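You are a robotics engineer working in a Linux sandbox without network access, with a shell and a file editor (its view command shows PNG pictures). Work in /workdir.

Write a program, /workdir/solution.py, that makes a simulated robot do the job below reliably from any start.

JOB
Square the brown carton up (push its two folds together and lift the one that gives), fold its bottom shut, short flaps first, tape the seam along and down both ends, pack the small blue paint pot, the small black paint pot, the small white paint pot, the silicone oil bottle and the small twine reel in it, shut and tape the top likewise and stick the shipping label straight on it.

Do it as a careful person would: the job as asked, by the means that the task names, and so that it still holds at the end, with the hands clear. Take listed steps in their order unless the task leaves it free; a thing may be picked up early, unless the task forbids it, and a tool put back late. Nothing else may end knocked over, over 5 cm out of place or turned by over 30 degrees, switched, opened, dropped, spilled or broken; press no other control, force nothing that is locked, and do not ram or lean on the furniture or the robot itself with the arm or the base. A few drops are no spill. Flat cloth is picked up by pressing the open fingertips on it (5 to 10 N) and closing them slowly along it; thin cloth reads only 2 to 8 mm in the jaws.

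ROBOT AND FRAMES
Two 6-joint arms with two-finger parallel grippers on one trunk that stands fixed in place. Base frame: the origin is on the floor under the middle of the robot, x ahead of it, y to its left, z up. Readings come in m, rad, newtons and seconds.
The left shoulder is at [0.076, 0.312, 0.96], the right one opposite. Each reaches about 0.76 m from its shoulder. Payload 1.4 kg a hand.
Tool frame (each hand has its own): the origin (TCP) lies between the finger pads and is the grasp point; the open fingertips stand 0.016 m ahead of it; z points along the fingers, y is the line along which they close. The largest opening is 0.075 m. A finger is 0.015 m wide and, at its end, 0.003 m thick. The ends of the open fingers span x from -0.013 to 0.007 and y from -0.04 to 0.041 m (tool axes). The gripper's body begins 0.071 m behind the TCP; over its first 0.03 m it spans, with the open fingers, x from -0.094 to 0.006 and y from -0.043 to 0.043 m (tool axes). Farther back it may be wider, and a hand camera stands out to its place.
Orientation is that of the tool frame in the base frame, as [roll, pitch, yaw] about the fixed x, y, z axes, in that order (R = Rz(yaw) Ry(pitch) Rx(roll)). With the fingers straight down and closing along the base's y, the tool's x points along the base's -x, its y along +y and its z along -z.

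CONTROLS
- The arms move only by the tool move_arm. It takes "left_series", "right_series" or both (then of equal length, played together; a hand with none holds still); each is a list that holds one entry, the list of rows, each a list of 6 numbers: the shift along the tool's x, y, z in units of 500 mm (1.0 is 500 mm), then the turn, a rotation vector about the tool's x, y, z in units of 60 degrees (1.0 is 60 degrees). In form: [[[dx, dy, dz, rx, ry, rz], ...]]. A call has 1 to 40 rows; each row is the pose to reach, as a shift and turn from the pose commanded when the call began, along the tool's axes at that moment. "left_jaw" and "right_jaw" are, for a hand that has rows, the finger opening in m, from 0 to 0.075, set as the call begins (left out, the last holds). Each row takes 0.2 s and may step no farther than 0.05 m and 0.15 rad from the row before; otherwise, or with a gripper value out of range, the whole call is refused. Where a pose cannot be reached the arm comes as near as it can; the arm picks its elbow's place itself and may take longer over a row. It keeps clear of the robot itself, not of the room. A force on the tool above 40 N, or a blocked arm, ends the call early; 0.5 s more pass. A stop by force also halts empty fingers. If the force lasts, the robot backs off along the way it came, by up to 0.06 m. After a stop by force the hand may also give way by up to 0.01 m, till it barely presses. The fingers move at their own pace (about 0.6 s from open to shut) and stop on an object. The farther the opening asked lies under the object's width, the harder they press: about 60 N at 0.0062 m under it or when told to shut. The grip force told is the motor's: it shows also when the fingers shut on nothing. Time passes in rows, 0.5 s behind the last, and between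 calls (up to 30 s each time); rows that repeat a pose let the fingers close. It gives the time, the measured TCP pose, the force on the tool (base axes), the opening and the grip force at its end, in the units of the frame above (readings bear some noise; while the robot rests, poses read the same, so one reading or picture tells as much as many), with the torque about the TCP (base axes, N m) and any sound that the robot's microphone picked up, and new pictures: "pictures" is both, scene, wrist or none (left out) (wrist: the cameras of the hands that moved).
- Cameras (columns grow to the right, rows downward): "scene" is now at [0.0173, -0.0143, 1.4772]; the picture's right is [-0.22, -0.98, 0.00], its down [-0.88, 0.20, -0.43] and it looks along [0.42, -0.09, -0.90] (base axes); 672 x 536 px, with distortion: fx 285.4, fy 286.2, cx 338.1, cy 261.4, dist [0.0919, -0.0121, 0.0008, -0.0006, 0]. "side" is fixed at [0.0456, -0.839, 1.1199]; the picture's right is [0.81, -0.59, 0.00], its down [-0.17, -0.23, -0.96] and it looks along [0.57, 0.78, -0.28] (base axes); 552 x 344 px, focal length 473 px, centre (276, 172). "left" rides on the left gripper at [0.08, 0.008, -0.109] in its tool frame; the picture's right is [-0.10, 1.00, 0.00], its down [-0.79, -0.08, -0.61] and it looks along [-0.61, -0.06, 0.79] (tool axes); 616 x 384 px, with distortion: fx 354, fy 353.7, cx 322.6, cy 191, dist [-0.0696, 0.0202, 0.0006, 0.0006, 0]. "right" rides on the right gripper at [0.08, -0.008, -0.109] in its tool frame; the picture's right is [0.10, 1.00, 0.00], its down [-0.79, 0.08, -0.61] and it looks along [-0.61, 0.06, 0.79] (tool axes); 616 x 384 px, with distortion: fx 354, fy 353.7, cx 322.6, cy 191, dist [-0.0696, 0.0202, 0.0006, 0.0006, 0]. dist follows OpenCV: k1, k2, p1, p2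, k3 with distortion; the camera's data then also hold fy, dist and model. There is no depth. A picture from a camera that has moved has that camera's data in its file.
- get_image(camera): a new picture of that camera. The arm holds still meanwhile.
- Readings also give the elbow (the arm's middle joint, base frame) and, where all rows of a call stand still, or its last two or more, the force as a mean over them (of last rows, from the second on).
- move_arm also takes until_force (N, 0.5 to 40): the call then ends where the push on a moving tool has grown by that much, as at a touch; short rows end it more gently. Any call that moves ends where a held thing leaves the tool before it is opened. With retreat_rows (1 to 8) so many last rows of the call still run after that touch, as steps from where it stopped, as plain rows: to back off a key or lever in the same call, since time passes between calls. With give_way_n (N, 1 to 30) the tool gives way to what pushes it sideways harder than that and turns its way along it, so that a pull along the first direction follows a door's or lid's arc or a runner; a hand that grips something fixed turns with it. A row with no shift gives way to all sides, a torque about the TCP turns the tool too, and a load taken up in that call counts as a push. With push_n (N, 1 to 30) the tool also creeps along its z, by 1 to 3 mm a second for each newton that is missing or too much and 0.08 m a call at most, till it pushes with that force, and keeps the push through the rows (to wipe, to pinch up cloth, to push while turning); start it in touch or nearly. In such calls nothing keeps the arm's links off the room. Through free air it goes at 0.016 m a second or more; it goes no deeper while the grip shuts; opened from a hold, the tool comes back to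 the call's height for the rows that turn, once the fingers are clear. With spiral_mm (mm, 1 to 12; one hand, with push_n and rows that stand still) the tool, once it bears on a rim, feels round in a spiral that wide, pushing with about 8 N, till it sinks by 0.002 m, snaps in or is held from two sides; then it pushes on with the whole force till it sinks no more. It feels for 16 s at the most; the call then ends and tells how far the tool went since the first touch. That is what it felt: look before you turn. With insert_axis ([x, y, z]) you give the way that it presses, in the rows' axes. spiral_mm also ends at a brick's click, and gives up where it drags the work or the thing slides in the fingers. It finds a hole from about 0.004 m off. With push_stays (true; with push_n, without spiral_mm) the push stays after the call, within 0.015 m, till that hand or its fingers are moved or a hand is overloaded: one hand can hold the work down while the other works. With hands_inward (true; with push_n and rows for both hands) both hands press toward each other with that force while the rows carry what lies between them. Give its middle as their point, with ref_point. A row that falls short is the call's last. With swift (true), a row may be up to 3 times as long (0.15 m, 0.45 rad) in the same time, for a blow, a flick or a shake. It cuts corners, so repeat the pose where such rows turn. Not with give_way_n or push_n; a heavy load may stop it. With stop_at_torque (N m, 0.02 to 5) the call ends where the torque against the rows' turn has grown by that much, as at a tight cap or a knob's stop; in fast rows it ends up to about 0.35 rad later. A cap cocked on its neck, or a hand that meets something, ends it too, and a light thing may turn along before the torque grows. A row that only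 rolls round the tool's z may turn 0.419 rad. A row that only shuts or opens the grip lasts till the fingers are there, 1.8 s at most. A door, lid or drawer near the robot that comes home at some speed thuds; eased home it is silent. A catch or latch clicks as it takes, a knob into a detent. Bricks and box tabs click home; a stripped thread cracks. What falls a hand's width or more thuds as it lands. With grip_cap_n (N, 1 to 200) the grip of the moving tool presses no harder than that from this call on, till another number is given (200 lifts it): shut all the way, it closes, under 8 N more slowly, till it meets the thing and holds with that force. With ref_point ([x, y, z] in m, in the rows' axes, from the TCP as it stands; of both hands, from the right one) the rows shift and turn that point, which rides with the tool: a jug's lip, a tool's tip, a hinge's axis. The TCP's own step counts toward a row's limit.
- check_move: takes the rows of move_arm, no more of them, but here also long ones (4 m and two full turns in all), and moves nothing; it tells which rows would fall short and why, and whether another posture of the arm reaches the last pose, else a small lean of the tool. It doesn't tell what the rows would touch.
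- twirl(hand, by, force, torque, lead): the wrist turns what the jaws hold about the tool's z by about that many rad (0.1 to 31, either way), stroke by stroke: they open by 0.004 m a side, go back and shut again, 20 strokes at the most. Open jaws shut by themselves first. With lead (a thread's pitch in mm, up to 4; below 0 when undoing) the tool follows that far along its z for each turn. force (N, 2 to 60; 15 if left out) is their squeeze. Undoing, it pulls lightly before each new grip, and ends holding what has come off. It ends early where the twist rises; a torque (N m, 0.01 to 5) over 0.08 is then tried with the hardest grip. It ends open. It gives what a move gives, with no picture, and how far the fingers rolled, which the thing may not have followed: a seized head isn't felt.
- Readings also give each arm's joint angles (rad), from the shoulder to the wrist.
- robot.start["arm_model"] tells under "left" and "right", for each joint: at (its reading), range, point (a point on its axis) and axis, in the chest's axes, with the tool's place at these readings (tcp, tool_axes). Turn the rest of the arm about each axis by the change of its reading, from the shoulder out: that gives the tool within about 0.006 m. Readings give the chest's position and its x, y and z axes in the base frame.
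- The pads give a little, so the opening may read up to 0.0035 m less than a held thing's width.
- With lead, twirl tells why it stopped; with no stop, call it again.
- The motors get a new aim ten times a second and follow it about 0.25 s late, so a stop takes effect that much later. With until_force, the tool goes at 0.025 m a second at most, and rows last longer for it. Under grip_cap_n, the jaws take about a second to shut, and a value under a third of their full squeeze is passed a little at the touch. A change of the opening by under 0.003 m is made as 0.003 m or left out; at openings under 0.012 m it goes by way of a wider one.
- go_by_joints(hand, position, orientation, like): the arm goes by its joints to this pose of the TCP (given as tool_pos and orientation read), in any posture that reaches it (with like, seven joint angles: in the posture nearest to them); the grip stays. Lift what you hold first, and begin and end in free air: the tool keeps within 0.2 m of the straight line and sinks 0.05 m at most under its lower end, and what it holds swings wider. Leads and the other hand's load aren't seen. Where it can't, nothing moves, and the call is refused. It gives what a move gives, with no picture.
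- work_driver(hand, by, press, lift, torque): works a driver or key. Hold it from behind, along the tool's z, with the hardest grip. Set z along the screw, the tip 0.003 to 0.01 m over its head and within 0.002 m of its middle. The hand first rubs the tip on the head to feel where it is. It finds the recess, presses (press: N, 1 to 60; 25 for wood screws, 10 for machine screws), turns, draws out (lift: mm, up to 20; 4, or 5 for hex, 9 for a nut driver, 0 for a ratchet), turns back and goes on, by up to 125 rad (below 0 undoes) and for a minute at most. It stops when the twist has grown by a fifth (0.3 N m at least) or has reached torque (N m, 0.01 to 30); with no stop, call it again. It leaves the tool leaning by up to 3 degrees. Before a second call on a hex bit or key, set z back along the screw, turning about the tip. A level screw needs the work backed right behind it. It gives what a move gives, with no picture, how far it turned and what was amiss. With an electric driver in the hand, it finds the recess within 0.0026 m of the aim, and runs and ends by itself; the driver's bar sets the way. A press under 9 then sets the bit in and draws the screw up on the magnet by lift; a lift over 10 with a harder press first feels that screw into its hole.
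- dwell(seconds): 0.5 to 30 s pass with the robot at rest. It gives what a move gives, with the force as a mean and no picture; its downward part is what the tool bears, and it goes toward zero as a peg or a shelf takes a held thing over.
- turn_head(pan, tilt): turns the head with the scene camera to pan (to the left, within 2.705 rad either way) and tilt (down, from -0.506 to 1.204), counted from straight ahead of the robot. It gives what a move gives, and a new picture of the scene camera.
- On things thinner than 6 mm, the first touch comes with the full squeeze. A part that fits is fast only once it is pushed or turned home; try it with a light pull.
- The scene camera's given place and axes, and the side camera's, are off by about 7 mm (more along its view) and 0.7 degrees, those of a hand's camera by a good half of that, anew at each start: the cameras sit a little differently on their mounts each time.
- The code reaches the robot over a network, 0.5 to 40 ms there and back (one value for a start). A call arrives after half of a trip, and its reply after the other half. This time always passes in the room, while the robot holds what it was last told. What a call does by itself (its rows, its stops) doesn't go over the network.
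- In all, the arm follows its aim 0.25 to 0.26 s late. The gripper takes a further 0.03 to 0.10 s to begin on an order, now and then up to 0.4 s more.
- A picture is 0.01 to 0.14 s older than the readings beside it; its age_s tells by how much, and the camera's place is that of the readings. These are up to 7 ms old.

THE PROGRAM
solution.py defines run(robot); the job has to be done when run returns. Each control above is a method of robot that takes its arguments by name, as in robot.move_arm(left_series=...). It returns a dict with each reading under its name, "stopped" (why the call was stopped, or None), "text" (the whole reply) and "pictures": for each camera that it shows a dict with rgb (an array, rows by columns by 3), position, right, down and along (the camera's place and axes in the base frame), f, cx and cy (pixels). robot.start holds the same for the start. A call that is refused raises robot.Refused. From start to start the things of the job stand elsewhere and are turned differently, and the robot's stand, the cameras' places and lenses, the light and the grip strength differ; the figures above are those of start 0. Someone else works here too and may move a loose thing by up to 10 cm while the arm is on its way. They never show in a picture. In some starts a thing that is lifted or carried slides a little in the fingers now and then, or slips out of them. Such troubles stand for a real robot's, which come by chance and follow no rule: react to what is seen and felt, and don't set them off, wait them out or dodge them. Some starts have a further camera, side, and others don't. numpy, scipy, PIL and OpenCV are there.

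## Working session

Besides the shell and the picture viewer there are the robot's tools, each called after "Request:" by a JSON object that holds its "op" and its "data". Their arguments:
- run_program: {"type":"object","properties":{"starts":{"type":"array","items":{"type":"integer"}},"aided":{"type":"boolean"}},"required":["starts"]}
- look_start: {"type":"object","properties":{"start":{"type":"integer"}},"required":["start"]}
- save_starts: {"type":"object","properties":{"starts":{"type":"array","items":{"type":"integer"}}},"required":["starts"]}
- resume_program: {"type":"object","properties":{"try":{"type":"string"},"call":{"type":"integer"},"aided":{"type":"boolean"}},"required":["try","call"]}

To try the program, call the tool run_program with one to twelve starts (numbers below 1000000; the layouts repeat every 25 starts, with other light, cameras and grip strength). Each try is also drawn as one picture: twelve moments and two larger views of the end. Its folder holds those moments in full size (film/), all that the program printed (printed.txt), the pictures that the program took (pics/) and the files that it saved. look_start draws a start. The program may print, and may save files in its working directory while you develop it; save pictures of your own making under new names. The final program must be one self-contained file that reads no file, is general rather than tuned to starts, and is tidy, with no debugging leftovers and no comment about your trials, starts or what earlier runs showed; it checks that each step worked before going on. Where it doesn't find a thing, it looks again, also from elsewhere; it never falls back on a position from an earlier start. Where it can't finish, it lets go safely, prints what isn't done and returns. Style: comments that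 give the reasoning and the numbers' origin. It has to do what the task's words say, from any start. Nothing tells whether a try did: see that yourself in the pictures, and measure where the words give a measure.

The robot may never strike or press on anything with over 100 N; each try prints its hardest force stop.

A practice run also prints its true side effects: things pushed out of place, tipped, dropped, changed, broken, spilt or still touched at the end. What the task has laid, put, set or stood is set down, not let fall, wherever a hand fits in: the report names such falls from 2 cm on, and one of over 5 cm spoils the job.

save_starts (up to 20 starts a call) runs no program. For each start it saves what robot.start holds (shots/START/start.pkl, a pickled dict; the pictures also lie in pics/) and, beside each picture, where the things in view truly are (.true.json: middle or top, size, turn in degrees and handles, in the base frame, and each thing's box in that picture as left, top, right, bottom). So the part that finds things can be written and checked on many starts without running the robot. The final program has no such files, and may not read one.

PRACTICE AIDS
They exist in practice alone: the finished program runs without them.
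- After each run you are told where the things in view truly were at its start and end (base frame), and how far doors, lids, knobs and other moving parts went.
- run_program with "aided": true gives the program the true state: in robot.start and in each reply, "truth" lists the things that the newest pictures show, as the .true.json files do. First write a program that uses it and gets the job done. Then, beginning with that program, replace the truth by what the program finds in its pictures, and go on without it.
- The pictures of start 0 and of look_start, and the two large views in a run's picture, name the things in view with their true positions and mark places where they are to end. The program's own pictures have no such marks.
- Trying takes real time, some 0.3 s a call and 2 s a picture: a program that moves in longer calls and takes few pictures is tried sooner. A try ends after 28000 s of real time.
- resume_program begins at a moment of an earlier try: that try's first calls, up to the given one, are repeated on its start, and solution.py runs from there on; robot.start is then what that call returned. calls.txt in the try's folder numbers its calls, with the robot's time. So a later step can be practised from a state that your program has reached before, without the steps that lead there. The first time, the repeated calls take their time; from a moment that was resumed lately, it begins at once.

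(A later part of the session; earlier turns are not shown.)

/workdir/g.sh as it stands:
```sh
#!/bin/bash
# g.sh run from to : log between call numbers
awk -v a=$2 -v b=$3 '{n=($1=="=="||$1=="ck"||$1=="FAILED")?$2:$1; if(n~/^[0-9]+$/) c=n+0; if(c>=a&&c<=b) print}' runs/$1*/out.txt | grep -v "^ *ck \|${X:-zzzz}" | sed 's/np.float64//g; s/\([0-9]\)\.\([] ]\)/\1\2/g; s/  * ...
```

```bash
cd /workdir && W=260 ./g.sh 120_start45 996 1054 | head -30; echo; W=260 ./g.sh 120_start59 548 593 | head -30; echo;  W=200 ./g.sh 120_start34 86 100; echo; W=200 ./g.sh 120_start45 92 108
```

```text
 998 held 39 l [1 62 113] o44 F[2 0 11] r [46 -56 104] o0 F[1 0 8]
 1001 C [0.453 -0.223] 0 [93 90 90 90 90] 1.00 0.74 0.8 e [9 9] bb=90 fb=90 rb=95 bt=90 ft=90 rt=98
 1002 see tape gun [0.234 -0.755] 5 0.99 0.83 1.4 e 
 1004 see tape gun [0.239 -0.755] 6 0.92 0.88 0.3 e [24 2 0] 0 
 heard 1012 rip, snap
 STOP 1012 ['right'] stopped in row 31 (left hand): the force on the tool passed its limit at 40 N (the reading
Could not tape the first half of the top seam: a move ended early: stopped in row 31 (left hand): the force on the tool passed its limit at 40 N (the readings are from after the stop); the commanded pose is now the measured one.
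FAILED 1012 ['tape_half:2024', 'travel:461', 'play:515']
 1019 C [0.456 -0.225] -2 [93 90 87 89 90] 0.91 0.89 0.7 e 
 flaps [60 87 54 90] fb=90 lb=90 bt=53 ft=53 lt=89 lw=88
 1024 C [0.456 -0.226] -2 [93 59 85 52 90] 0.99 0.91 0.7 e 
 bar lean (20, 55) [0.3 0.137]
 1025 C [0.456 -0.225] -2 [93 58 84 51 90] 1.00 0.91 0.6 e 
 1027 C [0.455 -0.224] -2 [93 58 84 51 90] 1.00 0.80 0.7 e [10 9] bb=90 lb=90 bt=53 ft=53 lt=89 rt=98 lw=88
 1034 bar r [54 -55 113] o0 F[4 1 4]
 1036 C [0.453 -0.224] -1 [93 78 84 78 90] 0.99 0.52 1.0 e [9 10] lb=90 bt=75 ft=74 lt=89 rt=98 lw=88
 1044 held 39 l [4 65 112] o44 F[-1 2 12] r [47 -56 103] o0 F[1 -0 4]
 1047 C [0.453 -0.225] -1 [93 90 90 90 90] 1.00 0.75 0.7 e [9 9] bb=90 fb=90 rb=94 bt=90 ft=90 rt=98
 1048 UNSURE tape gun [0.239 -0.755] 6 0.00 -0.01 10.0 e 
 1048 UNSURE tape gun [0.386 -0.788] -14 0.16 0.10 8.8 e 
 1049 UNSURE tape gun [0.387 -0.808] -5 0.16 0.10 8.7 e 
 1051 UNSURE tape gun [0.108 -0.79] -24 0.00 0.09 10.0 e 
 1053 UNSURE tape gun [0.386 -0.809] -6 0.17 0.11 8.7 e 
Could not tape the first half of the top seam: the tape gun is not to be seen.
FAILED 1053 ['tape_half:2023', 'take_gun:1391', 'approach:1242', 'locate:1385', 'track:1238', 'find:1227']

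 548 held 39 l [0 70 191] o44 F[1 1 12]
 549 C [0.453 -0.223] -2 [88 90 90 90 90] 1.00 0.77 0.7 e [3 7] bb=90 fb=90 lb=94 rb=93
 550 see tape gun [0.244 -0.768] 1 0.98 0.85 1.3 e 
 552 see tape gun [0.24 -0.767] 0 0.95 0.88 0.4 e [10 3 0] 1 
 droop [0 0 0] arm [-0 -3 1]
 564 held [0 0 3] [0 2.1 0.2] 0.75 roller moved [4 -1 1] ('e', array([11., 7., -5]), array([11., 6., -5]))
 heard 565 thud
 lost 565 ['right'] 
Could not tape the second half of the bottom seam: a move ended early: stopped in row 3 (right hand): the held thing left the tool; the commanded pose is now the measured one.
FAILED 565 ['tape_half:2030', 'lead:445', 'play:515']
 572 C [0.454 -0.222] -2 [89 90 90 87 90] 1.00 0.85 0.6 e 
 flaps [90 90 90 90] bb=90 fb=90 lb=94 rb=93 lw=88
 577 C [0.454 -0.222] -2 [89 90 90 89 90] 1.00 0.84 0.6 e 
 579 C [0.453 -0.222] -2 [89 90 90 89 90] 1.00 0.78 0.7 e [4 6] bb=90 fb=90 lb=94 rb=93 lw=88
 585 held 40 l [2 69 192] o44 F[2 1 13]
 586 C [0.454 -0.225] -2 [89 90 90 90 90] 1.00 0.77 0.7 e [4 6] bb=90 fb=90 lb=94 rb=93 bt=1
 587 UNSURE tape gun [0.24 -0.767] 0 0.00 -0.01 10.0 e 
 587 UNSURE tape gun [0.37 -0.659] 0 0.05 0.04 8.7 e 
 588 UNSURE tape gun [0.369 -0.66] 0 0.04 0.04 8.8 e 
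 590 UNSURE tape gun [0.19 -0.796] 20 0.00 0.09 10.0 e 
 592 UNSURE tape gun [0.1 -0.82] 30 0.00 0.07 10.0 e 
Could not tape the second half of the bottom seam: the tape gun is not to be seen.
FAILED 592 ['tape_half:2023', 'take_gun:1391', 'approach:1242', 'locate:1385', 'track:1238', 'find:1227']

 87 C [0.484 -0.241] 5 [2] 1.00 0.94 0.6 e [2 4] 0 
 leans (-80, 42, 90) -0.1 [0.108 0.009] 44 45 90 [0.219 0.027]
 88 C [0.484 -0.241] 5 [2] 1.00 0.94 0.6 e [2 4] 0 
 91 C [0.484 -0.241] 5 [2] 1.00 0.90 0.7 e [2 4] 0 lw=2
 STOP 94 ['left', 'right'] stopped in row 1 (left hand): the force on the tool passed its limit at 40 N (the readings
Could not square the carton up: a move ended early: stopped in row 1 (left hand): the force on the tool passed its limit at 40 N (the readings are from after the stop); the commanded pose is now the m
FAILED 94 ['square_up:1707', 'push_folds:1673', 'lead:565', 'play:515']

 97 C [0.43 -0.22] 2 [2] 1.00 0.95 0.6 e [11 5] 1 
 leans (-60, 54, 90) -0.25 [0.396 -0] 62 45 90 [0.147 0.024]
 98 C [0.43 -0.22] 2 [2] 1.00 0.95 0.6 e [11 5] 1 
 101 C [0.43 -0.221] 2 [2] 1.00 0.91 0.7 e [11 4] 1 lw=2
 STOP 105 ['left', 'right'] stopped in row 4 (right hand): the force on the tool passed its limit at 40 N (the reading
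Could not square the carton up: a move ended early: stopped in row 4 (right hand): the force on the tool passed its limit at 40 N (the readings are from after the stop); the commanded pose is now the 
FAILED 105 ['square_up:1707', 'push_folds:1678', 'play:515']
```

```bash
cd /workdir && wc -l src/*.py && cat src/p1_arm.py
```

```text
   109 src/dev.py
   565 src/p1_arm.py
   235 src/p2_picture.py
   271 src/p3_things.py
   397 src/p4_bench.py
  1004 src/p5_job.py
  2581 total
"""Square up a flat carton, shut and tape its bottom, pack it, shut and tape its top and label it.

The file has four parts: geometry, the arms, the cameras, and the job.
Lengths are in m and forces in N; joint angles are in rad, all other angles in degrees.
"""
import itertools
import re

import cv2
import numpy as np
from scipy.ndimage import map_coordinates
from scipy.optimize import least_squares
from scipy.sparse.csgraph import dijkstra
from scipy.spatial.distance import cdist
from scipy.spatial.transform import Rotation


class Trouble(Exception):
    """A step did not come off."""


# ---------------------------------------------------------------------------------------------
# Geometry
# ---------------------------------------------------------------------------------------------

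ZERO = np.zeros(3)
UP = np.array([0.0, 0.0, 1.0])
CORNERS = np.array(list(itertools.product((-1.0, 1.0), repeat=3)))
TABLE = 0.74  # height of the bench


def unit(v):
    return np.asarray(v, float) / np.linalg.norm(v)


def turn(axis, degrees):
    c, s = np.cos(np.radians(degrees)), np.sin(np.radians(degrees))
    i, j = (axis + 1) % 3, (axis + 2) % 3
    R = np.eye(3)
    R[i, i], R[i, j], R[j, i], R[j, j] = c, -s, s, c
    return R


def Rx(degrees):
    return turn(0, degrees)


def Ry(degrees):
    return turn(1, degrees)


def Rz(degrees):
    return turn(2, degrees)


def axes(z, x):
    """The rotation with this z axis whose x axis comes nearest to x."""
    z = unit(z)
    y = unit(np.cross(z, x))
    return np.c_[np.cross(y, z), y, z]


def frame(origin=ZERO, R=None):
    M = np.eye(4)
    M[:3, 3] = origin
    if R is not None:
        M[:3, :3] = R
    return M


def on_table(x, y, yaw=0.0):
    return frame([x, y, TABLE], Rz(yaw))


def inv(M):
    return frame(-M[:3, :3].T @ M[:3, 3], M[:3, :3].T)


def app(M, points):
    """Points given in the frame M, in the frame that M is given in."""
    return np.asarray(points, float) @ M[:3, :3].T + M[:3, 3]


def moved(M, shift):
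    return frame(M[:3, 3] + shift, M[:3, :3])


def twist(x):
    """The frame of a shift and a rotation vector."""
    return frame(x[:3], Rotation.from_rotvec(x[3:]).as_matrix())


def turn_between(A, B):
    return Rotation.from_matrix(A[:3, :3].T @ B[:3, :3]).as_rotvec()


def apart(A, B):
    return np.linalg.norm(A[:3, 3] - B[:3, 3])


def blend(A, B, u):
    R = A[:3, :3] @ Rotation.from_rotvec(turn_between(A, B) * u).as_matrix()
    return frame(A[:3, 3] * (1 - u) + B[:3, 3] * u, R)


def yaw_of(M):
    return np.degrees(np.arctan2(M[1, 0], M[0, 0]))


def wrapped(degrees, period=360):
    return (degrees + period / 2) % period - period / 2


class Box:
    """A cuboid round the origin of a frame."""

    def __init__(self, M, size):
        self.frame, self.half = M, np.asarray(size, float) / 2

    def corners(self):
        return app(self.frame, CORNERS * self.half)

    def distance(self, points):
        beyond = np.abs(app(inv(self.frame), points)) - self.half
        return np.linalg.norm(beyond.clip(0), axis=-1) + beyond.max(-1).clip(None, 0)


def block(foot, x, y, height):
    """A box that stands on the origin of a frame."""
    return Box(foot @ frame(UP * height / 2), [x, y, height])


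def distance(points, boxes):
    return np.min([np.ones(points.shape[:-1])] + [box.distance(points) for box in boxes], axis=0)


# ---------------------------------------------------------------------------------------------
# The arms
# ---------------------------------------------------------------------------------------------

# Links and ranges as robot.start["arm_model"] gives them, without the joint that stays locked.
SHOULDER = np.array([0.06, 0.3, 0.96])
SHOULDER_OUT, UPPER_ARM, FOREARM, FOREARM_BEND, WRIST = 0.02, 0.264, 0.25224, 0.2402, 0.074
TOOL = np.array([0.044, 0.0, 0.166])
# The elbow's range begins 0.2 rad past the stretched arm, where the arm would lose its reach.
LOW = np.array([-2.583, -1.536, FOREARM_BEND + 0.2, -1.536, 0.035, -2.059])
HIGH = np.array([3.019, 2.059, 3.054, 1.536, 3.107, 2.059])

# Each joint is a servo spring (N m/rad) with dry friction (N m). Its gear bends too (rad/N m),
# which the motor's reading does not show.
SERVO = np.array([80.0, 80.0, 80.0, 10.0, 10.0, 10.0])
FRICTION = np.array([0.27, 0.9, 0.65, 0.07, 0.055, 0.065])
GEAR = np.array([0.001, 0.001, 0.001, 0.015, 0.015, 0.015])
GIVE = 1 / SERVO + GEAR
HAND_WEIGHT, HAND_MIDDLE = 10.0, np.array([-0.038, 0.0, -0.115])

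# Places on the hand, in tool axes: the middle of the fingertips, and their camera-side corner.
TIP = np.array([-0.003, 0.0, 0.016])
HEEL = np.array([0.006, 0.0, 0.016])
# A finger is a wedge: z along it, how far its back reaches along -x, and its thickness.
FINGER = np.array([(0.016, -0.012, 0.003), (0.008, -0.017, 0.005), (0.0, -0.022, 0.007),
                   (-0.01, -0.03, 0.01), (-0.02, -0.038, 0.012), (-0.03, -0.048, 0.015),
                   (-0.04, -0.058, 0.018), (-0.05, -0.075, 0.023), (-0.058, -0.097, 0.028),
                   (-0.071, -0.097, 0.028)])
HAND_BODY = np.array(
    [(x, y, z) for x in (-0.088, -0.057, -0.025, 0.006) for y in (-0.043, 0, 0.043)
     for z in (-0.073, -0.087)]
    + [(-0.044 + 0.03 * np.cos(a), 0.03 * np.sin(a), z) for a in np.arange(8) * np.pi / 4
       for z in (-0.105, -0.125, -0.145)]
    + [(-0.095, y, -0.108) for y in (-0.015, 0.015)])
HAND_CAMERA = np.array(
    [(x, 0, -0.112) for x in (0.01, 0.035, 0.06)]
    + [(0.086 + x, y, -0.117 + z) for x, z in ((0.017, 0), (-0.017, 0), (0, 0.017), (0, -0.017))
       for y in (-0.02, 0.02)])
# Balls (x, y, z, radius) that hold the hand, and the radii of those along the links.
HAND_BALLS = np.array([(-0.005, 0, -0.01, 0.03), (-0.04, 0, -0.07, 0.06), (-0.044, 0, -0.12, 0.045),
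                       (0.03, 0, -0.112, 0.025), (0.086, 0, -0.117, 0.03)])
LINK_RADII = np.array([0.036, 0.036, 0.045, 0.035, 0.05, 0.05, 0.05, 0.05, 0.055, 0.055])
TRUNK = [Box(frame([0, 0, 0.5]), [0.316, 0.75, 0.73]), Box(frame([0, 0, 0.945]), [0.18, 0.82, 0.15]),
         Box(frame([0, 0, 1.25]), [0.14, 0.16, 0.6])]
BENCH = Box(frame([0.72, 0, TABLE - 0.1]), [1.0, 2.0, 0.2])
# About how far the hand moves for one rad of each joint.
LEVERS = np.array([0.45, 0.4, 0.35, 0.25, 0.2, 0.12])


def aim(heading, tilt, roll=0.0):
    """Fingers that lean by tilt from straight down toward a heading; roll 0: camera underneath."""
    return Rz(heading) @ Ry(-tilt) @ np.diag([-1.0, 1.0, -1.0]) @ Rz(roll)


def touching(point, R, part=TIP):
    """The tool pose that puts this part of the hand on the point."""
    return frame(point - R @ part, R)


def finger_points(opening, side):
    return np.array([(x, side * (opening / 2 + y), z) for z, back, thick in FINGER
                     for x in np.linspace(back, HEEL[0], 2 + int(-back / 0.025))
                     for y in (0, thick)])


def hand_points(opening):
    return np.r_[finger_points(opening, 1), finger_points(opening, -1), HAND_BODY, HAND_CAMERA]


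class Load:
    """What a hand carries: balls that hold it, its weight and its middle, in tool axes."""

    def __init__(self, balls=(), weight=0.0, middle=ZERO):
        self.balls, self.weight, self.middle = np.reshape(balls, (-1, 4)), weight, middle


class Posture:
    """An arm's links for rows of joint angles; side is 1 for the right arm and -1 for the left."""

    def __init__(self, side, angles):
        q = np.atleast_2d(angles)
        out = np.c_[np.cos(q[:, 0]), side * np.sin(q[:, 0]), np.zeros(len(q))]
        across = np.c_[-out[:, 1], out[:, 0], out[:, 2]]

        def link(drop):
            return np.sin(drop)[:, None] * out + np.cos(drop)[:, None] * UP

        base = np.tile(SHOULDER * [1, -side, 1], (len(q), 1))
        shoulder = base + SHOULDER_OUT * out
        elbow = shoulder + UPPER_ARM * link(q[:, 1])
        wrist = elbow + FOREARM * link(q[:, 1] + q[:, 2] - FOREARM_BEND)
        drop = q[:, 1:4].sum(1)
        ahead, under = link(drop), link(drop + np.pi / 2)
        palm = wrist + WRIST * ahead
        hand = Rotation.from_euler('XZ', side * np.c_[q[:, 4] - np.pi / 2, q[:, 5]]).as_matrix()
        self.tools = np.tile(np.eye(4), (len(q), 1, 1))
        self.tools[:, :3, :3] = R = np.stack([under, across, ahead], 2) @ hand
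        self.tools[:, :3, 3] = palm + R @ TOOL
        self.pivots = np.stack([base, shoulder, elbow, wrist, palm, palm], 1)
        self.axes = np.stack([side * UP + 0 * out, across, across, across, side * under,
                              side * R[:, :, 2]], 1)
        self.links = np.stack(
            [palm, palm - 0.05 * under, wrist, wrist - 0.04 * under + 0.03 * ahead]
            + [elbow + (wrist - elbow) * u for u in (0, 0.25, 0.5, 0.75)]
            + [shoulder + (elbow - shoulder) * u for u in (0.33, 0.66)], 1)

    def carry(self, points):
        """Points in tool axes, in the base frame."""
        return np.atleast_2d(points) @ self.tools[:, :3, :3].transpose(0, 2, 1) + self.tools[:, None, :3, 3]

    def levers(self, part):
        """How that part of the hand moves with each joint; times a force: the joints' torques."""
        return np.cross(self.axes, self.carry(part) - self.pivots)

    def sag(self):
        return GEAR * -HAND_WEIGHT * self.levers(HAND_MIDDLE)[..., 2]


def angles_for(side, tools):
    """Joint angles for tool poses; the elbow comes out stretched where they lie too far."""
    tools = np.reshape(tools, (-1, 4, 4))
    R = tools[:, :3, :3]
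    palm = tools[:, :3, 3] - R @ TOOL - SHOULDER * [1, -side, 1]
    swing = np.arctan2(palm[:, 1], palm[:, 0])
    out = np.c_[np.cos(swing), np.sin(swing), 0 * swing]
    across = np.cross(UP, out)
    drop = np.arctan2((R[:, :, 2] * out).sum(1), R[:, 2, 2]) % (2 * np.pi)
    ahead = np.sin(drop)[:, None] * out + np.cos(drop)[:, None] * UP
    wrist = palm - SHOULDER_OUT * out - WRIST * ahead
    bend = ((wrist ** 2).sum(1) - UPPER_ARM ** 2 - FOREARM ** 2) / (2 * UPPER_ARM * FOREARM)
    bend = np.arccos(bend.clip(-1, 1))
    upper = (np.arctan2((wrist * out).sum(1), wrist[:, 2])
             - np.arctan2(FOREARM * np.sin(bend), UPPER_ARM + FOREARM * np.cos(bend)))
    hand = np.stack([np.cross(across, ahead), across, ahead], 1) @ R
    return np.c_[side * swing, upper, bend + FOREARM_BEND, drop - upper - bend - FOREARM_BEND,
                 np.pi / 2 + side * np.arctan2(-hand[:, 1, 2], hand[:, 2, 2]),
                 side * np.arctan2(-hand[:, 0, 1], hand[:, 0, 0])]


def spare(angles):
    """How far the joints stay from the ends of their ranges."""
    return np.minimum(angles - LOW, HIGH - angles).min(-1)


def find_route(start, goal, room, margin):
    """Way points in joint space along which room(angles) keeps the margin, or None.

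    Near an end that has less room the margin is asked to grow only slowly. Detours come from a
    random roadmap whose edges are checked when a shortest path first uses them.
    """
    ends = np.array([start, goal])
    at_ends = np.minimum(room(ends), margin) - 0.002
    dice = np.random.default_rng(0)

    def free(Q):
        return room(Q) >= np.minimum(margin, (at_ends + 0.15 * cdist(Q * LEVERS, ends * LEVERS)).min(1))

    def open_between(a, b):
        return free(np.linspace(a, b, 2 + int(np.linalg.norm((a - b) * LEVERS) / 0.012))).all()

    if open_between(start, goal):
        return [goal]
    for spread in (0.08, 0.14, 0.2):
        Q = start + dice.uniform(-0.2, 1.2, (300, 1)).clip(0, 1) * (goal - start)
        Q += dice.normal(size=Q.shape) * dice.uniform(0.2, 1, (300, 1)) * spread / LEVERS.clip(0.3)
        Q = Q.clip(LOW + 0.08, HIGH - 0.08)
        Q = np.r_[ends, Q[free(Q)][:120]]
        lengths, checked = cdist(Q * LEVERS, Q * LEVERS) ** 1.3, set()
        for _ in range(400):
            cost, onward = dijkstra(lengths, indices=1, return_predecessors=True)
            if np.isinf(cost[0]):
                break
            way = [0]
            while way[-1] != 1:
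                way.append(onward[way[-1]])
            for i, j in zip(way, way[1:]):
                if (i, j) not in checked and not open_between(Q[i], Q[j]):
                    lengths[i, j] = lengths[j, i] = 0
                    break
                checked.add((i, j))
            else:
                return list(Q[way[1:]])
    return None


class Arm:
    """One arm. Poses given to it and read from it are true ones, angles are the motors'."""

    def __init__(self, rig, name):
        self.rig, self.name, self.side = rig, name, 1 if name == 'right' else -1
        self.zero = np.zeros(6)  # true minus read joint angles, from the calibration
        self.load = Load()
        self.read(rig.robot.start)
        self.sent = self.reading

    def read(self, reply):
        R = Rotation.from_euler('xyz', reply[self.name + '_orientation']).as_matrix()
        self.reading = frame(reply[self.name + '_tool_pos'], R)
        self.opening, self.squeeze = reply[self.name + '_opening'], reply[self.name + '_finger_force']
        self.joints = list(reply[self.name + '_joint angles'])

    @property
    def other(self):
        return self.rig.left if self.side > 0 else self.rig.right

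    @property
    def ordered(self):
        return angles_for(self.side, self.sent)[0]

    @property
    def angles(self):
        """The motors' angles, less what the servos' pull bends the gears."""
        read = angles_for(self.side, self.reading)[0]
        return read - GEAR * SERVO * (self.ordered - read)

    @property
    def pose(self):
        return self.posture(self.angles).tools[0]

    def posture(self, angles):
        return Posture(self.side, angles + self.zero + Posture(self.side, angles + self.zero).sag())

    def solve(self, poses):
        true = angles_for(self.side, poses)
        return true - self.zero - Posture(self.side, true).sag()

    def heading(self, point):
        """The direction from the shoulder to a point."""
        return np.degrees(np.arctan2(point[1] + self.side * SHOULDER[1], point[0] - SHOULDER[0]))

    def give(self, angles, push=ZERO, part=TIP):
        """How far the joints give under the load and when the part pushes with that force."""
        at = Posture(self.side, angles)
        return GIVE * (at.levers(part)[0] @ push + at.levers(self.load.middle)[0, :, 2] * self.load.weight)

    def target(self, pose, push=ZERO, part=TIP, lag=0.0):
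        """The angles to order for a pose. Out of range the part keeps its place and the hand leans."""
        q = self.solve(pose)[0]
        ahead = lag + self.give(q.clip(LOW, HIGH), push, part)
        # An arm that trails its order by 0.1 m is taken for blocked.
        ahead *= min(1, 0.08 / (np.linalg.norm(ahead @ Posture(self.side, q).levers(ZERO)[0]) + 1e-6))
        low, high = LOW + 0.03 - ahead.clip(None, 0), HIGH - 0.03 - ahead.clip(0)
        if ((q < low) | (q > high)).any():
            def miss(angles):
                tool = self.posture(angles).tools[0]
                return np.r_[app(tool, part) - app(pose, part), 0.02 * turn_between(pose, tool)]

            best = least_squares(miss, q.clip(low + 0.01, high - 0.01), bounds=(low, high), gtol=1e-9)
            if np.linalg.norm(best.fun) > 0.015:
                raise Trouble(f'the {self.name} hand cannot reach {pose[:3, 3].round(2)}')
            q = best.x
        return q + ahead

    def lag(self, cap, push=ZERO, part=TIP):
        """How far the joints trail the order, scaled down to what a force of cap newtons would do."""
        q = self.angles
        lag = self.ordered - q - self.give(q, push, part)
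        force = np.linalg.lstsq(Posture(self.side, q).levers(TIP)[0] * GIVE[:, None], lag, rcond=None)[0]
        return lag * min(1.0, cap / (np.linalg.norm(force) + 1e-6))

    def balls(self, loaded=True):
        """Balls that hold the arm as it stands, and its load."""
        at = self.posture(self.angles)
        hand = np.r_[HAND_BALLS, self.load.balls] if loaded else HAND_BALLS
        return np.c_[np.r_[at.carry(hand[:, :3])[0], at.links[0]], np.r_[hand[:, 3], LINK_RADII]]

    def room(self, angles, boxes, opening=0.0, balls=None, behind=0.02):
        """For each row of angles the least distance from the boxes, the balls and the trunk.

        Only the parts of the fingers count whose z lies under behind.
        """
        at, hand = Posture(self.side, angles + self.zero), hand_points(opening)
        hand = np.r_[np.c_[hand, np.zeros(len(hand))][hand[:, 2] < behind], self.load.balls]
        points = np.concatenate([at.carry(hand[:, :3]), at.links], 1)
        gaps = distance(points, boxes)
        if balls is not None:
            between = cdist(points.reshape(-1, 3), balls[:, :3]) - balls[:, 3]
            gaps = np.minimum(gaps, between.min(1).reshape(gaps.shape))
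        # The last five balls lie on the upper arm and the elbow, which belong next to the trunk.
        gaps[:, :-5] = np.minimum(gaps[:, :-5], distance(points[:, :-5], TRUNK))
        return (gaps - np.r_[hand[:, 3], LINK_RADII]).min(1)

    def choose(self, options, poses_of, boxes=(), opening=0.0, behind=0.02, cost=lambda option: 0.0):
        """The option whose poses the arm takes best, and its merit less the option's cost.

        The merit is 0 with 0.12 rad to spare in the joints and 15 mm of room, and falls below that.
        """
        options = list(options)
        q = self.solve([poses_of(option) for option in options])
        joints = spare(q).reshape(len(options), -1).min(1)
        room = self.room(q.clip(LOW, HIGH), boxes, opening, behind=behind).reshape(len(options), -1).min(1)
        merits = 1.5 * (joints - 0.12).clip(None, 0) + 12 * (room - 0.015).clip(None, 0)
        merits -= [cost(option) for option in options]
        self.chosen = joints[merits.argmax()], room[merits.argmax()]  #dev
        return options[merits.argmax()], merits.max()

    def go(self, *poses, push=ZERO, part=TIP, **options):
        """Move along straight lines through the poses."""
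        last, way = self.pose, []
        for pose in poses:
            pieces = 1 + int(apart(last, pose) / 0.04)
            way += [self.target(blend(last, pose, (i + 1) / pieces), push, part) for i in range(pieces)]
            last = pose
        self.rig.play({self: way}, **options)

    def lead(self, poses, cap=8.0, push=ZERO, part=TIP, jaw=None, step=0.02):
        """Bring the hand to each pose in turn, ordering it ahead by what it trails (up to cap N)."""
        for pose in poses:
            self.rig.play({self: [self.target(pose, push, part, self.lag(cap, push, part))]}, step, jaw)

    def travel(self, pose, boxes, jaw=None, margin=0.02):
        """Move to a pose through free air, round the boxes and the other arm."""
        if not self.load.weight and self.squeeze > 5 and self.opening > 0.001:
            self.grip(0.06)  # they have caught something by mistake
        for _ in range(4):
            if self.room(self.angles[None], boxes, self.opening)[0] < 0:
                self.go(moved(self.pose, UP * 0.03))
        opening, balls = max(self.opening, jaw or 0.0), self.other.balls()
        goal = self.target(pose)
        # Where only a narrow way is open, it is taken slowly.
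        for margin, step in ((margin, 0.045), (0.005, 0.02)):
            way = find_route(self.angles.clip(LOW, HIGH), goal - self.give(goal),
                             lambda Q: self.room(Q, [BENCH, *boxes], opening, balls), margin)
            if way is not None:
                return self.rig.play({self: [q + self.give(q) for q in way]}, step, jaw)
            print('    NARROW', D.n, self.name)  #dev
        raise Trouble(f'the {self.name} arm finds no way to {pose[:3, 3].round(2)}')

    def grip(self, jaw, force=None):
        """Set the fingers and wait for them; a force caps this and all later grips."""
        cap = {} if force is None else {'grip_cap_n': force}
        self.rig.play({self: [self.ordered] * 4}, jaw=jaw, **cap)
        return self.opening


class Rig:
    """The robot: its two arms, and the calls that move them."""

    def __init__(self, robot):
        self.robot = robot
        self.left, self.right = Arm(self, 'left'), Arm(self, 'right')
        self.arms = self.left, self.right
        self.heard = ''

    def call(self, control, **arguments):
        try:
            reply = getattr(self.robot, control)(**arguments)
        except self.robot.Refused as why:
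            raise Trouble(f'{control} was refused: {why}') from why
        if 'left_tool_pos' in reply:
            for arm in self.arms:
                arm.read(reply)
        self.heard += str(reply.get('heard') or '')
        return reply

    def play(self, ways, step=0.03, jaw=None, patience=2, **options):
        """Move arms through equally many way points (angles), in rows of at most step metres."""
        rows = {arm: [arm.ordered] for arm in ways}
        for points in zip(*ways.values()):
            goals = {arm: q.clip(LOW + 0.005, HIGH - 0.005) for arm, q in zip(ways, points)}
            count = 1
            for arm, goal in goals.items():
                tools = Posture(arm.side, np.linspace(rows[arm][-1], goal, 11)).tools
                for A, B in zip(tools, tools[1:]):
                    # A row may turn 0.15 rad; short rows turn less in proportion.
                    turned = np.linalg.norm(turn_between(A, B)) / min(0.135, 6 * step)
                    count = max(count, int(np.ceil(10 * max(apart(A, B) / step, turned))))
            for arm, goal in goals.items():
                rows[arm] += list(np.linspace(rows[arm][-1], goal, count + 1)[1:])
        idle = {arm: [arm.ordered] for arm in self.arms if arm not in ways}
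        for first in range(1, len(rows[arm]), 40):
            stopped = self.send({arm: Q[first:first + 40] for arm, Q in rows.items()}, jaw, options)
            if not stopped:
                continue
            # Fingers that only brush past a flap count as having held it and lost it.
            brushed = 'left the tool' in stopped and not any(arm.load.weight for arm in ways)
            row = re.search(r'row (\d+)', stopped)
            if not row or not (brushed or 'short by' in stopped and patience):
                raise Trouble(f'a move ended early: {stopped}')
            if brushed and idle:
                self.play(idle)
            rest = {arm: Q[first + int(row[1]) - brushed:] for arm, Q in rows.items()}
            if rest[arm]:
                self.play(rest, step, jaw, patience - (not brushed), **options)
            return

    def send(self, rows, jaw, options):
        """One call of move_arm. Returns why it ended early, or None."""
        arguments = dict(options)
        tools = {arm: [arm.sent, *Posture(arm.side, Q).tools] for arm, Q in rows.items()}
        for arm in rows:
            arguments[arm.name + '_series'] = [[
                np.r_[app(inv(arm.sent), M[:3, 3]) / 0.5, turn_between(arm.sent, M) / (np.pi / 3)].tolist()
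                for M in tools[arm][1:]]]
            if jaw is not None:
                arguments[arm.name + '_jaw'] = float(jaw)
        reply = self.call('move_arm', **arguments)
        if reply['stopped']:
            # After a stop of either arm, the rows of both count from where the hands are.
            for arm in self.arms:
                arm.sent = arm.reading
            print('    STOP' if 'left the tool' not in reply['stopped'] else '    lost', D.n, [a.name for a in rows], reply['stopped'][:90] if 'left the tool' not in reply['stopped'] else '')  #dev
            return reply['stopped']
        short = {arm: re.search(r'row (\d+).*short by ([\d.]+) m and ([\d.]+) rad', str(text))
                 for arm in rows for key, text in reply.items() if key.startswith(arm.name + ' hand')}
        short = {arm: found for arm, found in short.items() if found}
        for arm in rows:
            # A row that falls short is the call's last, for both arms.
            last = min([int(found[1]) for found in short.values()] + [len(rows[arm])])
            before, arm.sent = tools[arm][last - 1:last + 1]
            if arm in short:
                missing = max(float(short[arm][2]) / (apart(before, arm.sent) + 0.002),
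                              float(short[arm][3]) / (np.linalg.norm(turn_between(before, arm.sent)) + 0.02))
                self.order_anew(arm, blend(arm.sent, before, min(1.5 * missing, 1)))
        return next((found[0] for found in short.values()), None)

    def order_anew(self, arm, tool):
        """The robot does not tell where it aims after a row fell short, so it is given a pose outright."""
        arm.sent = tool
        try:
            self.call('go_by_joints', hand=arm.name, position=tool[:3, 3].tolist(), like=arm.joints,
                      orientation=Rotation.from_matrix(tool[:3, :3]).as_euler('xyz').tolist())
        except Trouble as why:
            print(f'The {arm.name} arm may aim some millimetres off: {why}.')

    def lead(self, pairs, cap=6.0, step=0.02):
        """Arm.lead for both hands at once, through pairs of poses (left, right)."""
        for pair in pairs:
            self.play({arm: [arm.target(pose, lag=arm.lag(cap))] for arm, pose in zip(self.arms, pair)}, step)
```

```bash
cd /workdir && cat src/p3_things.py
```

```text
from p2_picture import *  #dev

# ---------------------------------------------------------------------------------------------
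# The things of the job, by their measured sizes
# ---------------------------------------------------------------------------------------------

RING = np.c_[np.cos(np.arange(16) * np.pi / 8), np.sin(np.arange(16) * np.pi / 8), np.zeros(16)]


def drum(radius, low, high, middle=ZERO):
    return np.r_[RING * radius + UP * low, RING * radius + UP * high] + middle


def cuboid(xs, ys, zs):
    return np.array(list(itertools.product(xs, ys, zs)))


def rigid(parts):
    """The model of a rigid thing: its parts at a given pose."""
    return lambda M: [(app(M, points), colour) for points, colour in parts]


# The carton, between the mid-planes of its walls. Its frame has y along the seam and z toward the
# end that is up; its sides are named as the robot sees them while it stands.
HALF_WIDTH, HALF_LENGTH, WALL, FLAP, CARD = 0.0775, 0.105, 0.101, 0.078, 0.0035
NEAR, LEFT, FAR, RIGHT = range(4)
OPEN, SHUT = np.zeros(4), np.full(4, 90.0)


def carton_wall(side, square):
    """A frame in the middle of a wall, x outward; square is the angle between the walls."""
    across = Rz(square - 90) @ [HALF_WIDTH, 0, 0]
    middle = (-across, [0, HALF_LENGTH, 0], across, [0, -HALF_LENGTH, 0])[side]
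    return frame(middle, Rz(180 - 90 * side + side % 2 * (square - 90)))


def carton_plates(middle, square, upper=OPEN, lower=OPEN):
    """For each side its wall, its upper flap and its lower flap."""
    plates = []
    for side in range(4):
        wall, width = middle @ carton_wall(side, square), 2 * (HALF_LENGTH, HALF_WIDTH)[side % 2]
        plates.append(Box(wall, [CARD, width, WALL]))
        for end, angle in ((1, upper[side]), (-1, lower[side])):
            # The short flaps are hinged one card's thickness deeper, so that they lie underneath.
            crease = frame(UP * end * (WALL / 2 - CARD * (side % 2)), Ry(-end * angle))
            plates.append(Box(wall @ crease @ frame(UP * end * FLAP / 2), [CARD, width - 0.005, FLAP]))
    return plates


def lying_plates(M, square, far_flaps=OPEN):
    """The carton on its long wall, whose middle is at M; y points along that wall to the left fold."""
    across = Rz(square - 90) @ [HALF_WIDTH, 0, 0]
    return carton_plates(M @ frame(UP * CARD / 2, Ry(-90)) @ frame(across), square, OPEN, far_flaps)


def card(plates):
    return [(plate.corners(), 'card') for plate in plates]


def flat_carton(M):
    return card(lying_plates(M, 2))


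# The tape gun lies on its side. Its frame is in the middle of the handle, x toward the head.
GUN_HEIGHT, GUN_WEIGHT, GUN_MIDDLE = 0.029, 3.7, np.array([0.115, 0.012, 0])
ROLL, ROLLER, ROLLER_RADIUS = np.array([0.13, 0.027, 0]), np.array([0.234, -0.032, 0]), 0.012
GUN_BALLS = np.array([(-0.04, 0, 0, 0.025), (0, 0, 0, 0.025), (0.04, 0, 0, 0.025), (*ROLL, 0.058),
                      (0.17, 0, 0, 0.035), (0.225, -0.025, 0, 0.032)])
gun = rigid([(cuboid((-0.06, 0.07), (-0.011, 0.011), (-0.0135, 0.0135)), 'red'),
             (np.r_[drum(0.012, -0.026, 0.026, ROLLER), drum(0.012, -0.026, 0.026, [0.18, 0, 0])], None),
             (drum(0.053, -0.0245, 0.0245, ROLL), 'tape'), (drum(0.0355, 0.023, 0.024, ROLL), 'red')])

# The label lies on its feeder. Their frame is in the label's middle, x away from its free end.
LABEL_HEIGHT, LABEL = 0.075, cuboid((-0.057, 0.057), (-0.038, 0.038), (0, 0.0001))
FEEDER = cuboid((-0.028, 0.084), (-0.06, 0.06), (-LABEL_HEIGHT, -0.001))
label = rigid([(LABEL, 'white')])
feeder = rigid([(FEEDER, 'black'), (LABEL, 'white')])


class Item:
    """A thing to be packed, with its frame under its foot.

    It is taken by its top, with the TCP at the height grip; held is its width there.
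    """

    def __init__(self, name, height, width, grip, held, parts):
        self.name, self.height, self.width, self.model = name, height, width, rigid(parts)
        self.grip, self.held = grip, held


def paint_pot(colour):
    # The paper label on the lower half may face any way.
    return Item(f'{colour} paint pot', 0.06, 0.044, 0.06, 0.037, [
        (drum(0.022, 0, 0.032), None), (drum(0.0215, 0.032, 0.038), colour), (drum(0.0187, 0.047, 0.0595), colour)])


MAT = 0.006
ITEMS = [paint_pot('blue'), paint_pot('black'), paint_pot('white'),
         Item('oil bottle', 0.074, 0.032, 0.054, 0.031,
              [(drum(0.016, 0, 0.04), None), (np.r_[drum(0.0155, 0.04, 0.05), drum(0.008, 0.05, 0.06)], 'yellow'),
               (drum(0.0092, 0.062, 0.074), 'white')]),
         Item('twine reel', 0.052, 0.044, 0.048, 0.043,
              [(drum(0.0195, 0.003, 0.05), 'red'), (drum(0.022, 0.05, 0.052), 'buff')])]


# ---------------------------------------------------------------------------------------------
# Looking
# ---------------------------------------------------------------------------------------------

class Sighting:
    """Where a thing was seen, its further measures, and how far to trust that."""

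    def __init__(self, pictures, pose, shape, doubt, share, score):
        self.pictures, self.pose, self.shape = pictures, pose, shape
        self.doubt, self.share, self.score, self.merit = doubt, share, score, score + 0.5 * share

    @property
    def sure(self):
        """Most of the outline is there, the colours fill it, and its place is known to 4 mm."""
        return bool(self.share > 0.55 and self.score > 0.35 and self.doubt[:2].max() < 0.004)

    @property
    def clear(self):
        """No second look is needed. A model with free measures can be bent to fit a wrong place."""
        return self.sure and (self.share > 0.75 or not len(self.shape))


def measure(pictures, model, guess, shape=(), slack=()):
    """Fits model(pose, *shape) near a guess: the pose shifts and turns on the bench."""
    def placed(x):
        return frame(guess[:3, 3] + [x[0], x[1], 0], Rz(x[2]) @ guess[:3, :3])

    def parts(x):
        return model(placed(x), *(shape + x[3:]))

    x, doubt, share = fit(pictures, parts, [0.01, 0.01, 8, *slack], (0.016, 0.01, 0.006, 0.004))
    score = max(picture.best_shift(parts(x), ZERO[None])[1] for picture in pictures)
    return Sighting(pictures, placed(x), shape + x[3:], doubt, share, score)


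def search(picture, model, middle, reach, turns=(0,), shape=(), slack=()):
    """The best sighting within reach (along x, y) of a pose, at about one of these turns from it."""
    # A thing looks much the same within 8 cm, so one drawing serves a tile of twice that.
    tiles = [np.linspace(-r, r, 2 * int(np.ceil(r / 0.08)) + 1) for r in reach]
    shifts = np.array(list(itertools.product(*[np.arange(0, 2 * (t[1] - t[0]), 0.003) - (t[1] - t[0])
                                               for t in tiles], [0])))
    found = []
    for x, y, by in itertools.product(tiles[0][1::2], tiles[1][1::2], turns):
        seed = frame(middle[:3, 3] + [x, y, 0], Rz(by) @ middle[:3, :3])
        shift, score = picture.best_shift(model(seed, *shape), shifts)
        found.append((score, moved(seed, shift)))
    found.sort(key=lambda pair: -pair[0])
    return max((measure([picture], model, pose, shape, slack) for _, pose in found[:3]), key=lambda seen: seen.merit)


def bench_edge(picture):
    """The x at which the bench begins; its edge runs along y."""
    xs, ys = np.arange(0.14, 0.5, 0.003), np.arange(-0.72, 0.3, 0.01)
    pixels = picture.project(cuboid(xs, ys, [TABLE]))
    seen = (picture.at(picture.hidden, pixels) == 0).reshape(len(xs), -1)
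    wood = picture.at(picture.layer('bench'), pixels).reshape(len(xs), -1)
    rise = (wood[4:] - wood[:-4]) * seen[4:] * seen[:-4]
    return xs[2 + np.convolve(rise.sum(1), np.ones(3), 'same').argmax()]


def ground(picture, x, y):
    """A level frame on the mat or the bench at x, y, and the share of a disc there that shows it."""
    pixels = picture.project(np.r_[RING[::2] * 0.015, RING * 0.03] + [x, y, TABLE + MAT / 2])
    seen = picture.at(picture.hidden, pixels) == 0
    mat, bench = ((picture.at(picture.layer(colour), pixels) * seen).mean() for colour in ('mat', 'bench'))
    return frame([x, y, TABLE + MAT * (mat > bench)]), max(mat, bench)


# Pan and tilt from which the head sees the whole bench, and two others to look again from.
HEAD, OTHER_HEADS = (-0.35, 1.0), ((0.15, 0.95), (-0.8, 1.0))
BALL = np.r_[RING, RING[:, [2, 0, 1]], RING[:, [1, 2, 0]]]


class Eye:
    """The cameras. Its pictures come with corrected poses and with the arms marked as hidden."""

    def __init__(self, rig):
        self.rig, self.head, self.bench = rig, None, {}
        self.errors = {name: np.zeros(6) for name in ('scene', 'left', 'right')}
        self.mounts = {arm.name: inv(arm.reading) @ Picture(rig.robot.start['pictures'][arm.name]).told
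                       for arm in rig.arms}

    def hand_cameras(self, arm, angles):
        return arm.posture(angles).tools @ self.mounts[arm.name] @ twist(self.errors[arm.name])

    def take(self, camera):
        picture = Picture(self.rig.call('get_image', camera=camera)['pictures'][camera])
        picture.pose = picture.told @ twist(self.errors[camera])
        for arm in self.rig.arms:
            if arm.name == camera:
                picture.pose = self.hand_cameras(arm, arm.angles)[0]
                # The hand is dark, so the dark pixels near its drawing are taken for it too.
                hand = [finger_points(arm.opening, 1), finger_points(arm.opening, -1),
                        HAND_BODY[HAND_BODY[:, 2] > -0.09]]
                drawn = picture.draw([app(arm.pose, part) for part in hand])
                dark = (cv2.dilate(drawn, np.ones((31, 31))) > 0) & (picture.tones[..., 2] < 4.45)
                picture.hidden |= cv2.dilate(drawn | dark, np.ones((7, 7))) > 0
        for arm in self.rig.arms:
            if arm.name != camera:
                balls = arm.balls(loaded=False)
                balls = balls[app(inv(picture.pose), balls[:, :3])[:, 2] > balls[:, 3] + 0.02]
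                picture.hide([ball[:3] + (ball[3] + 0.005) * BALL for ball in balls])
        picture.bench = self.bench[camera] if camera in self.bench else bench_tones([picture])
        return picture

    def scene(self, head=HEAD):
        if head != self.head:
            self.rig.call('turn_head', pan=head[0], tilt=head[1])
            self.head = head
        return self.take('scene')

    def viewpoints(self, arm, points, boxes, count=7):
        """Postures, as unlike as can be, from which the hand's camera sees most of the points."""
        # The ranges keep the hand over the bench and the joints off their stops.
        Q = np.random.default_rng(0).uniform([-1.3, -0.4, 0.6, -1.4, 0.3, -1.9],
                                             [1.5, 1.2, 2.6, 1.4, 2.8, 1.9], (200000, 6))
        cameras = self.hand_cameras(arm, Q)
        seen = (points - cameras[:, None, :3, 3]) @ cameras[:, :3, :3]
        u, v = np.moveaxis(seen[..., :2] / seen[..., 2:].clip(0.01), 2, 0)
        # The shut fingers fill a wedge at the bottom of the picture.
        share = ((abs(u) < 0.8) & (v > -0.48) & (v < np.minimum(0.35, abs(u) - 0.1))).mean(1)
        # From 33 degrees up, the camera looks over the things that stand beside the points.
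        away = np.linalg.norm(seen.mean(1), axis=1)
        good = (share > 0.8) & (away < 0.58) & (cameras[:, 2, 3] - TABLE > 0.55 * away)
        Q = Q[good][arm.room(Q[good], boxes) > 0.04]
        self.candidates = len(Q)  #dev
        if len(Q) < count:
            raise Trouble(f'the {arm.name} camera cannot be brought over the carton')
        chosen = [Q[np.linalg.norm(Q - Q.mean(0), axis=1).argmax()]]
        while len(chosen) < count:
            chosen.append(Q[cdist(Q, chosen).min(1).argmax()])
        return sorted(chosen, key=lambda q: q[0])

    def calibrate(self, flat, scenes, views):
        """Finds the joints' and cameras' errors from pictures of the flat carton, whose size is known.

        views holds (arm, angles, picture). Returns where the carton lies.
        """
        names = list(self.errors)
        for name in names:
            own = scenes if name == 'scene' else [picture for arm, _, picture in views if arm.name == name]
            self.bench[name] = bench_tones(own, app(flat, np.r_[RING * 0.03, RING * 0.06] + [0, -HALF_WIDTH, 0]))
            for picture in own:
                picture.bench, picture.layers = self.bench[name], {}

        def cameras(x):
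            self.errors = dict(zip(names, x[3:21].reshape(3, 6)))
            self.rig.left.zero, self.rig.right.zero = x[21:].reshape(2, 6)
            return ([picture.told @ twist(self.errors['scene']) for picture in scenes]
                    + [self.hand_cameras(arm, angles)[0] for arm, angles, _ in views])

        def placed(x):
            return flat @ frame([x[0], x[1], 0], Rz(x[2]))

        # The cameras' errors are as the robot's description gives them; its 2 to 6 degrees at the
        # hand are shared among the joints, most at the wrist.
        spread = np.r_[0.02, 0.02, 2, 0.007, 0.007, 0.012, [0.012] * 3, 2 * ([0.003] * 3 + [0.006] * 3),
                       2 * [0.02, 0.02, 0.02, 0.035, 0.045, 0.05]]
        x, _, share = fit(scenes + [picture for _, _, picture in views], lambda x: flat_carton(placed(x)),
                          spread, (0.06, 0.04, 0.025, 0.015, 0.008, 0.004), cameras)
        print('  calibration', round(share, 2), (x[3:6] * 1000).round(), np.degrees(x[21:]).round(1))  #dev
        if share < 0.6:
            self.bench = {}
            cameras(0 * x)
            raise Trouble('the pictures of the flat carton do not agree')
        return placed(x)
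```

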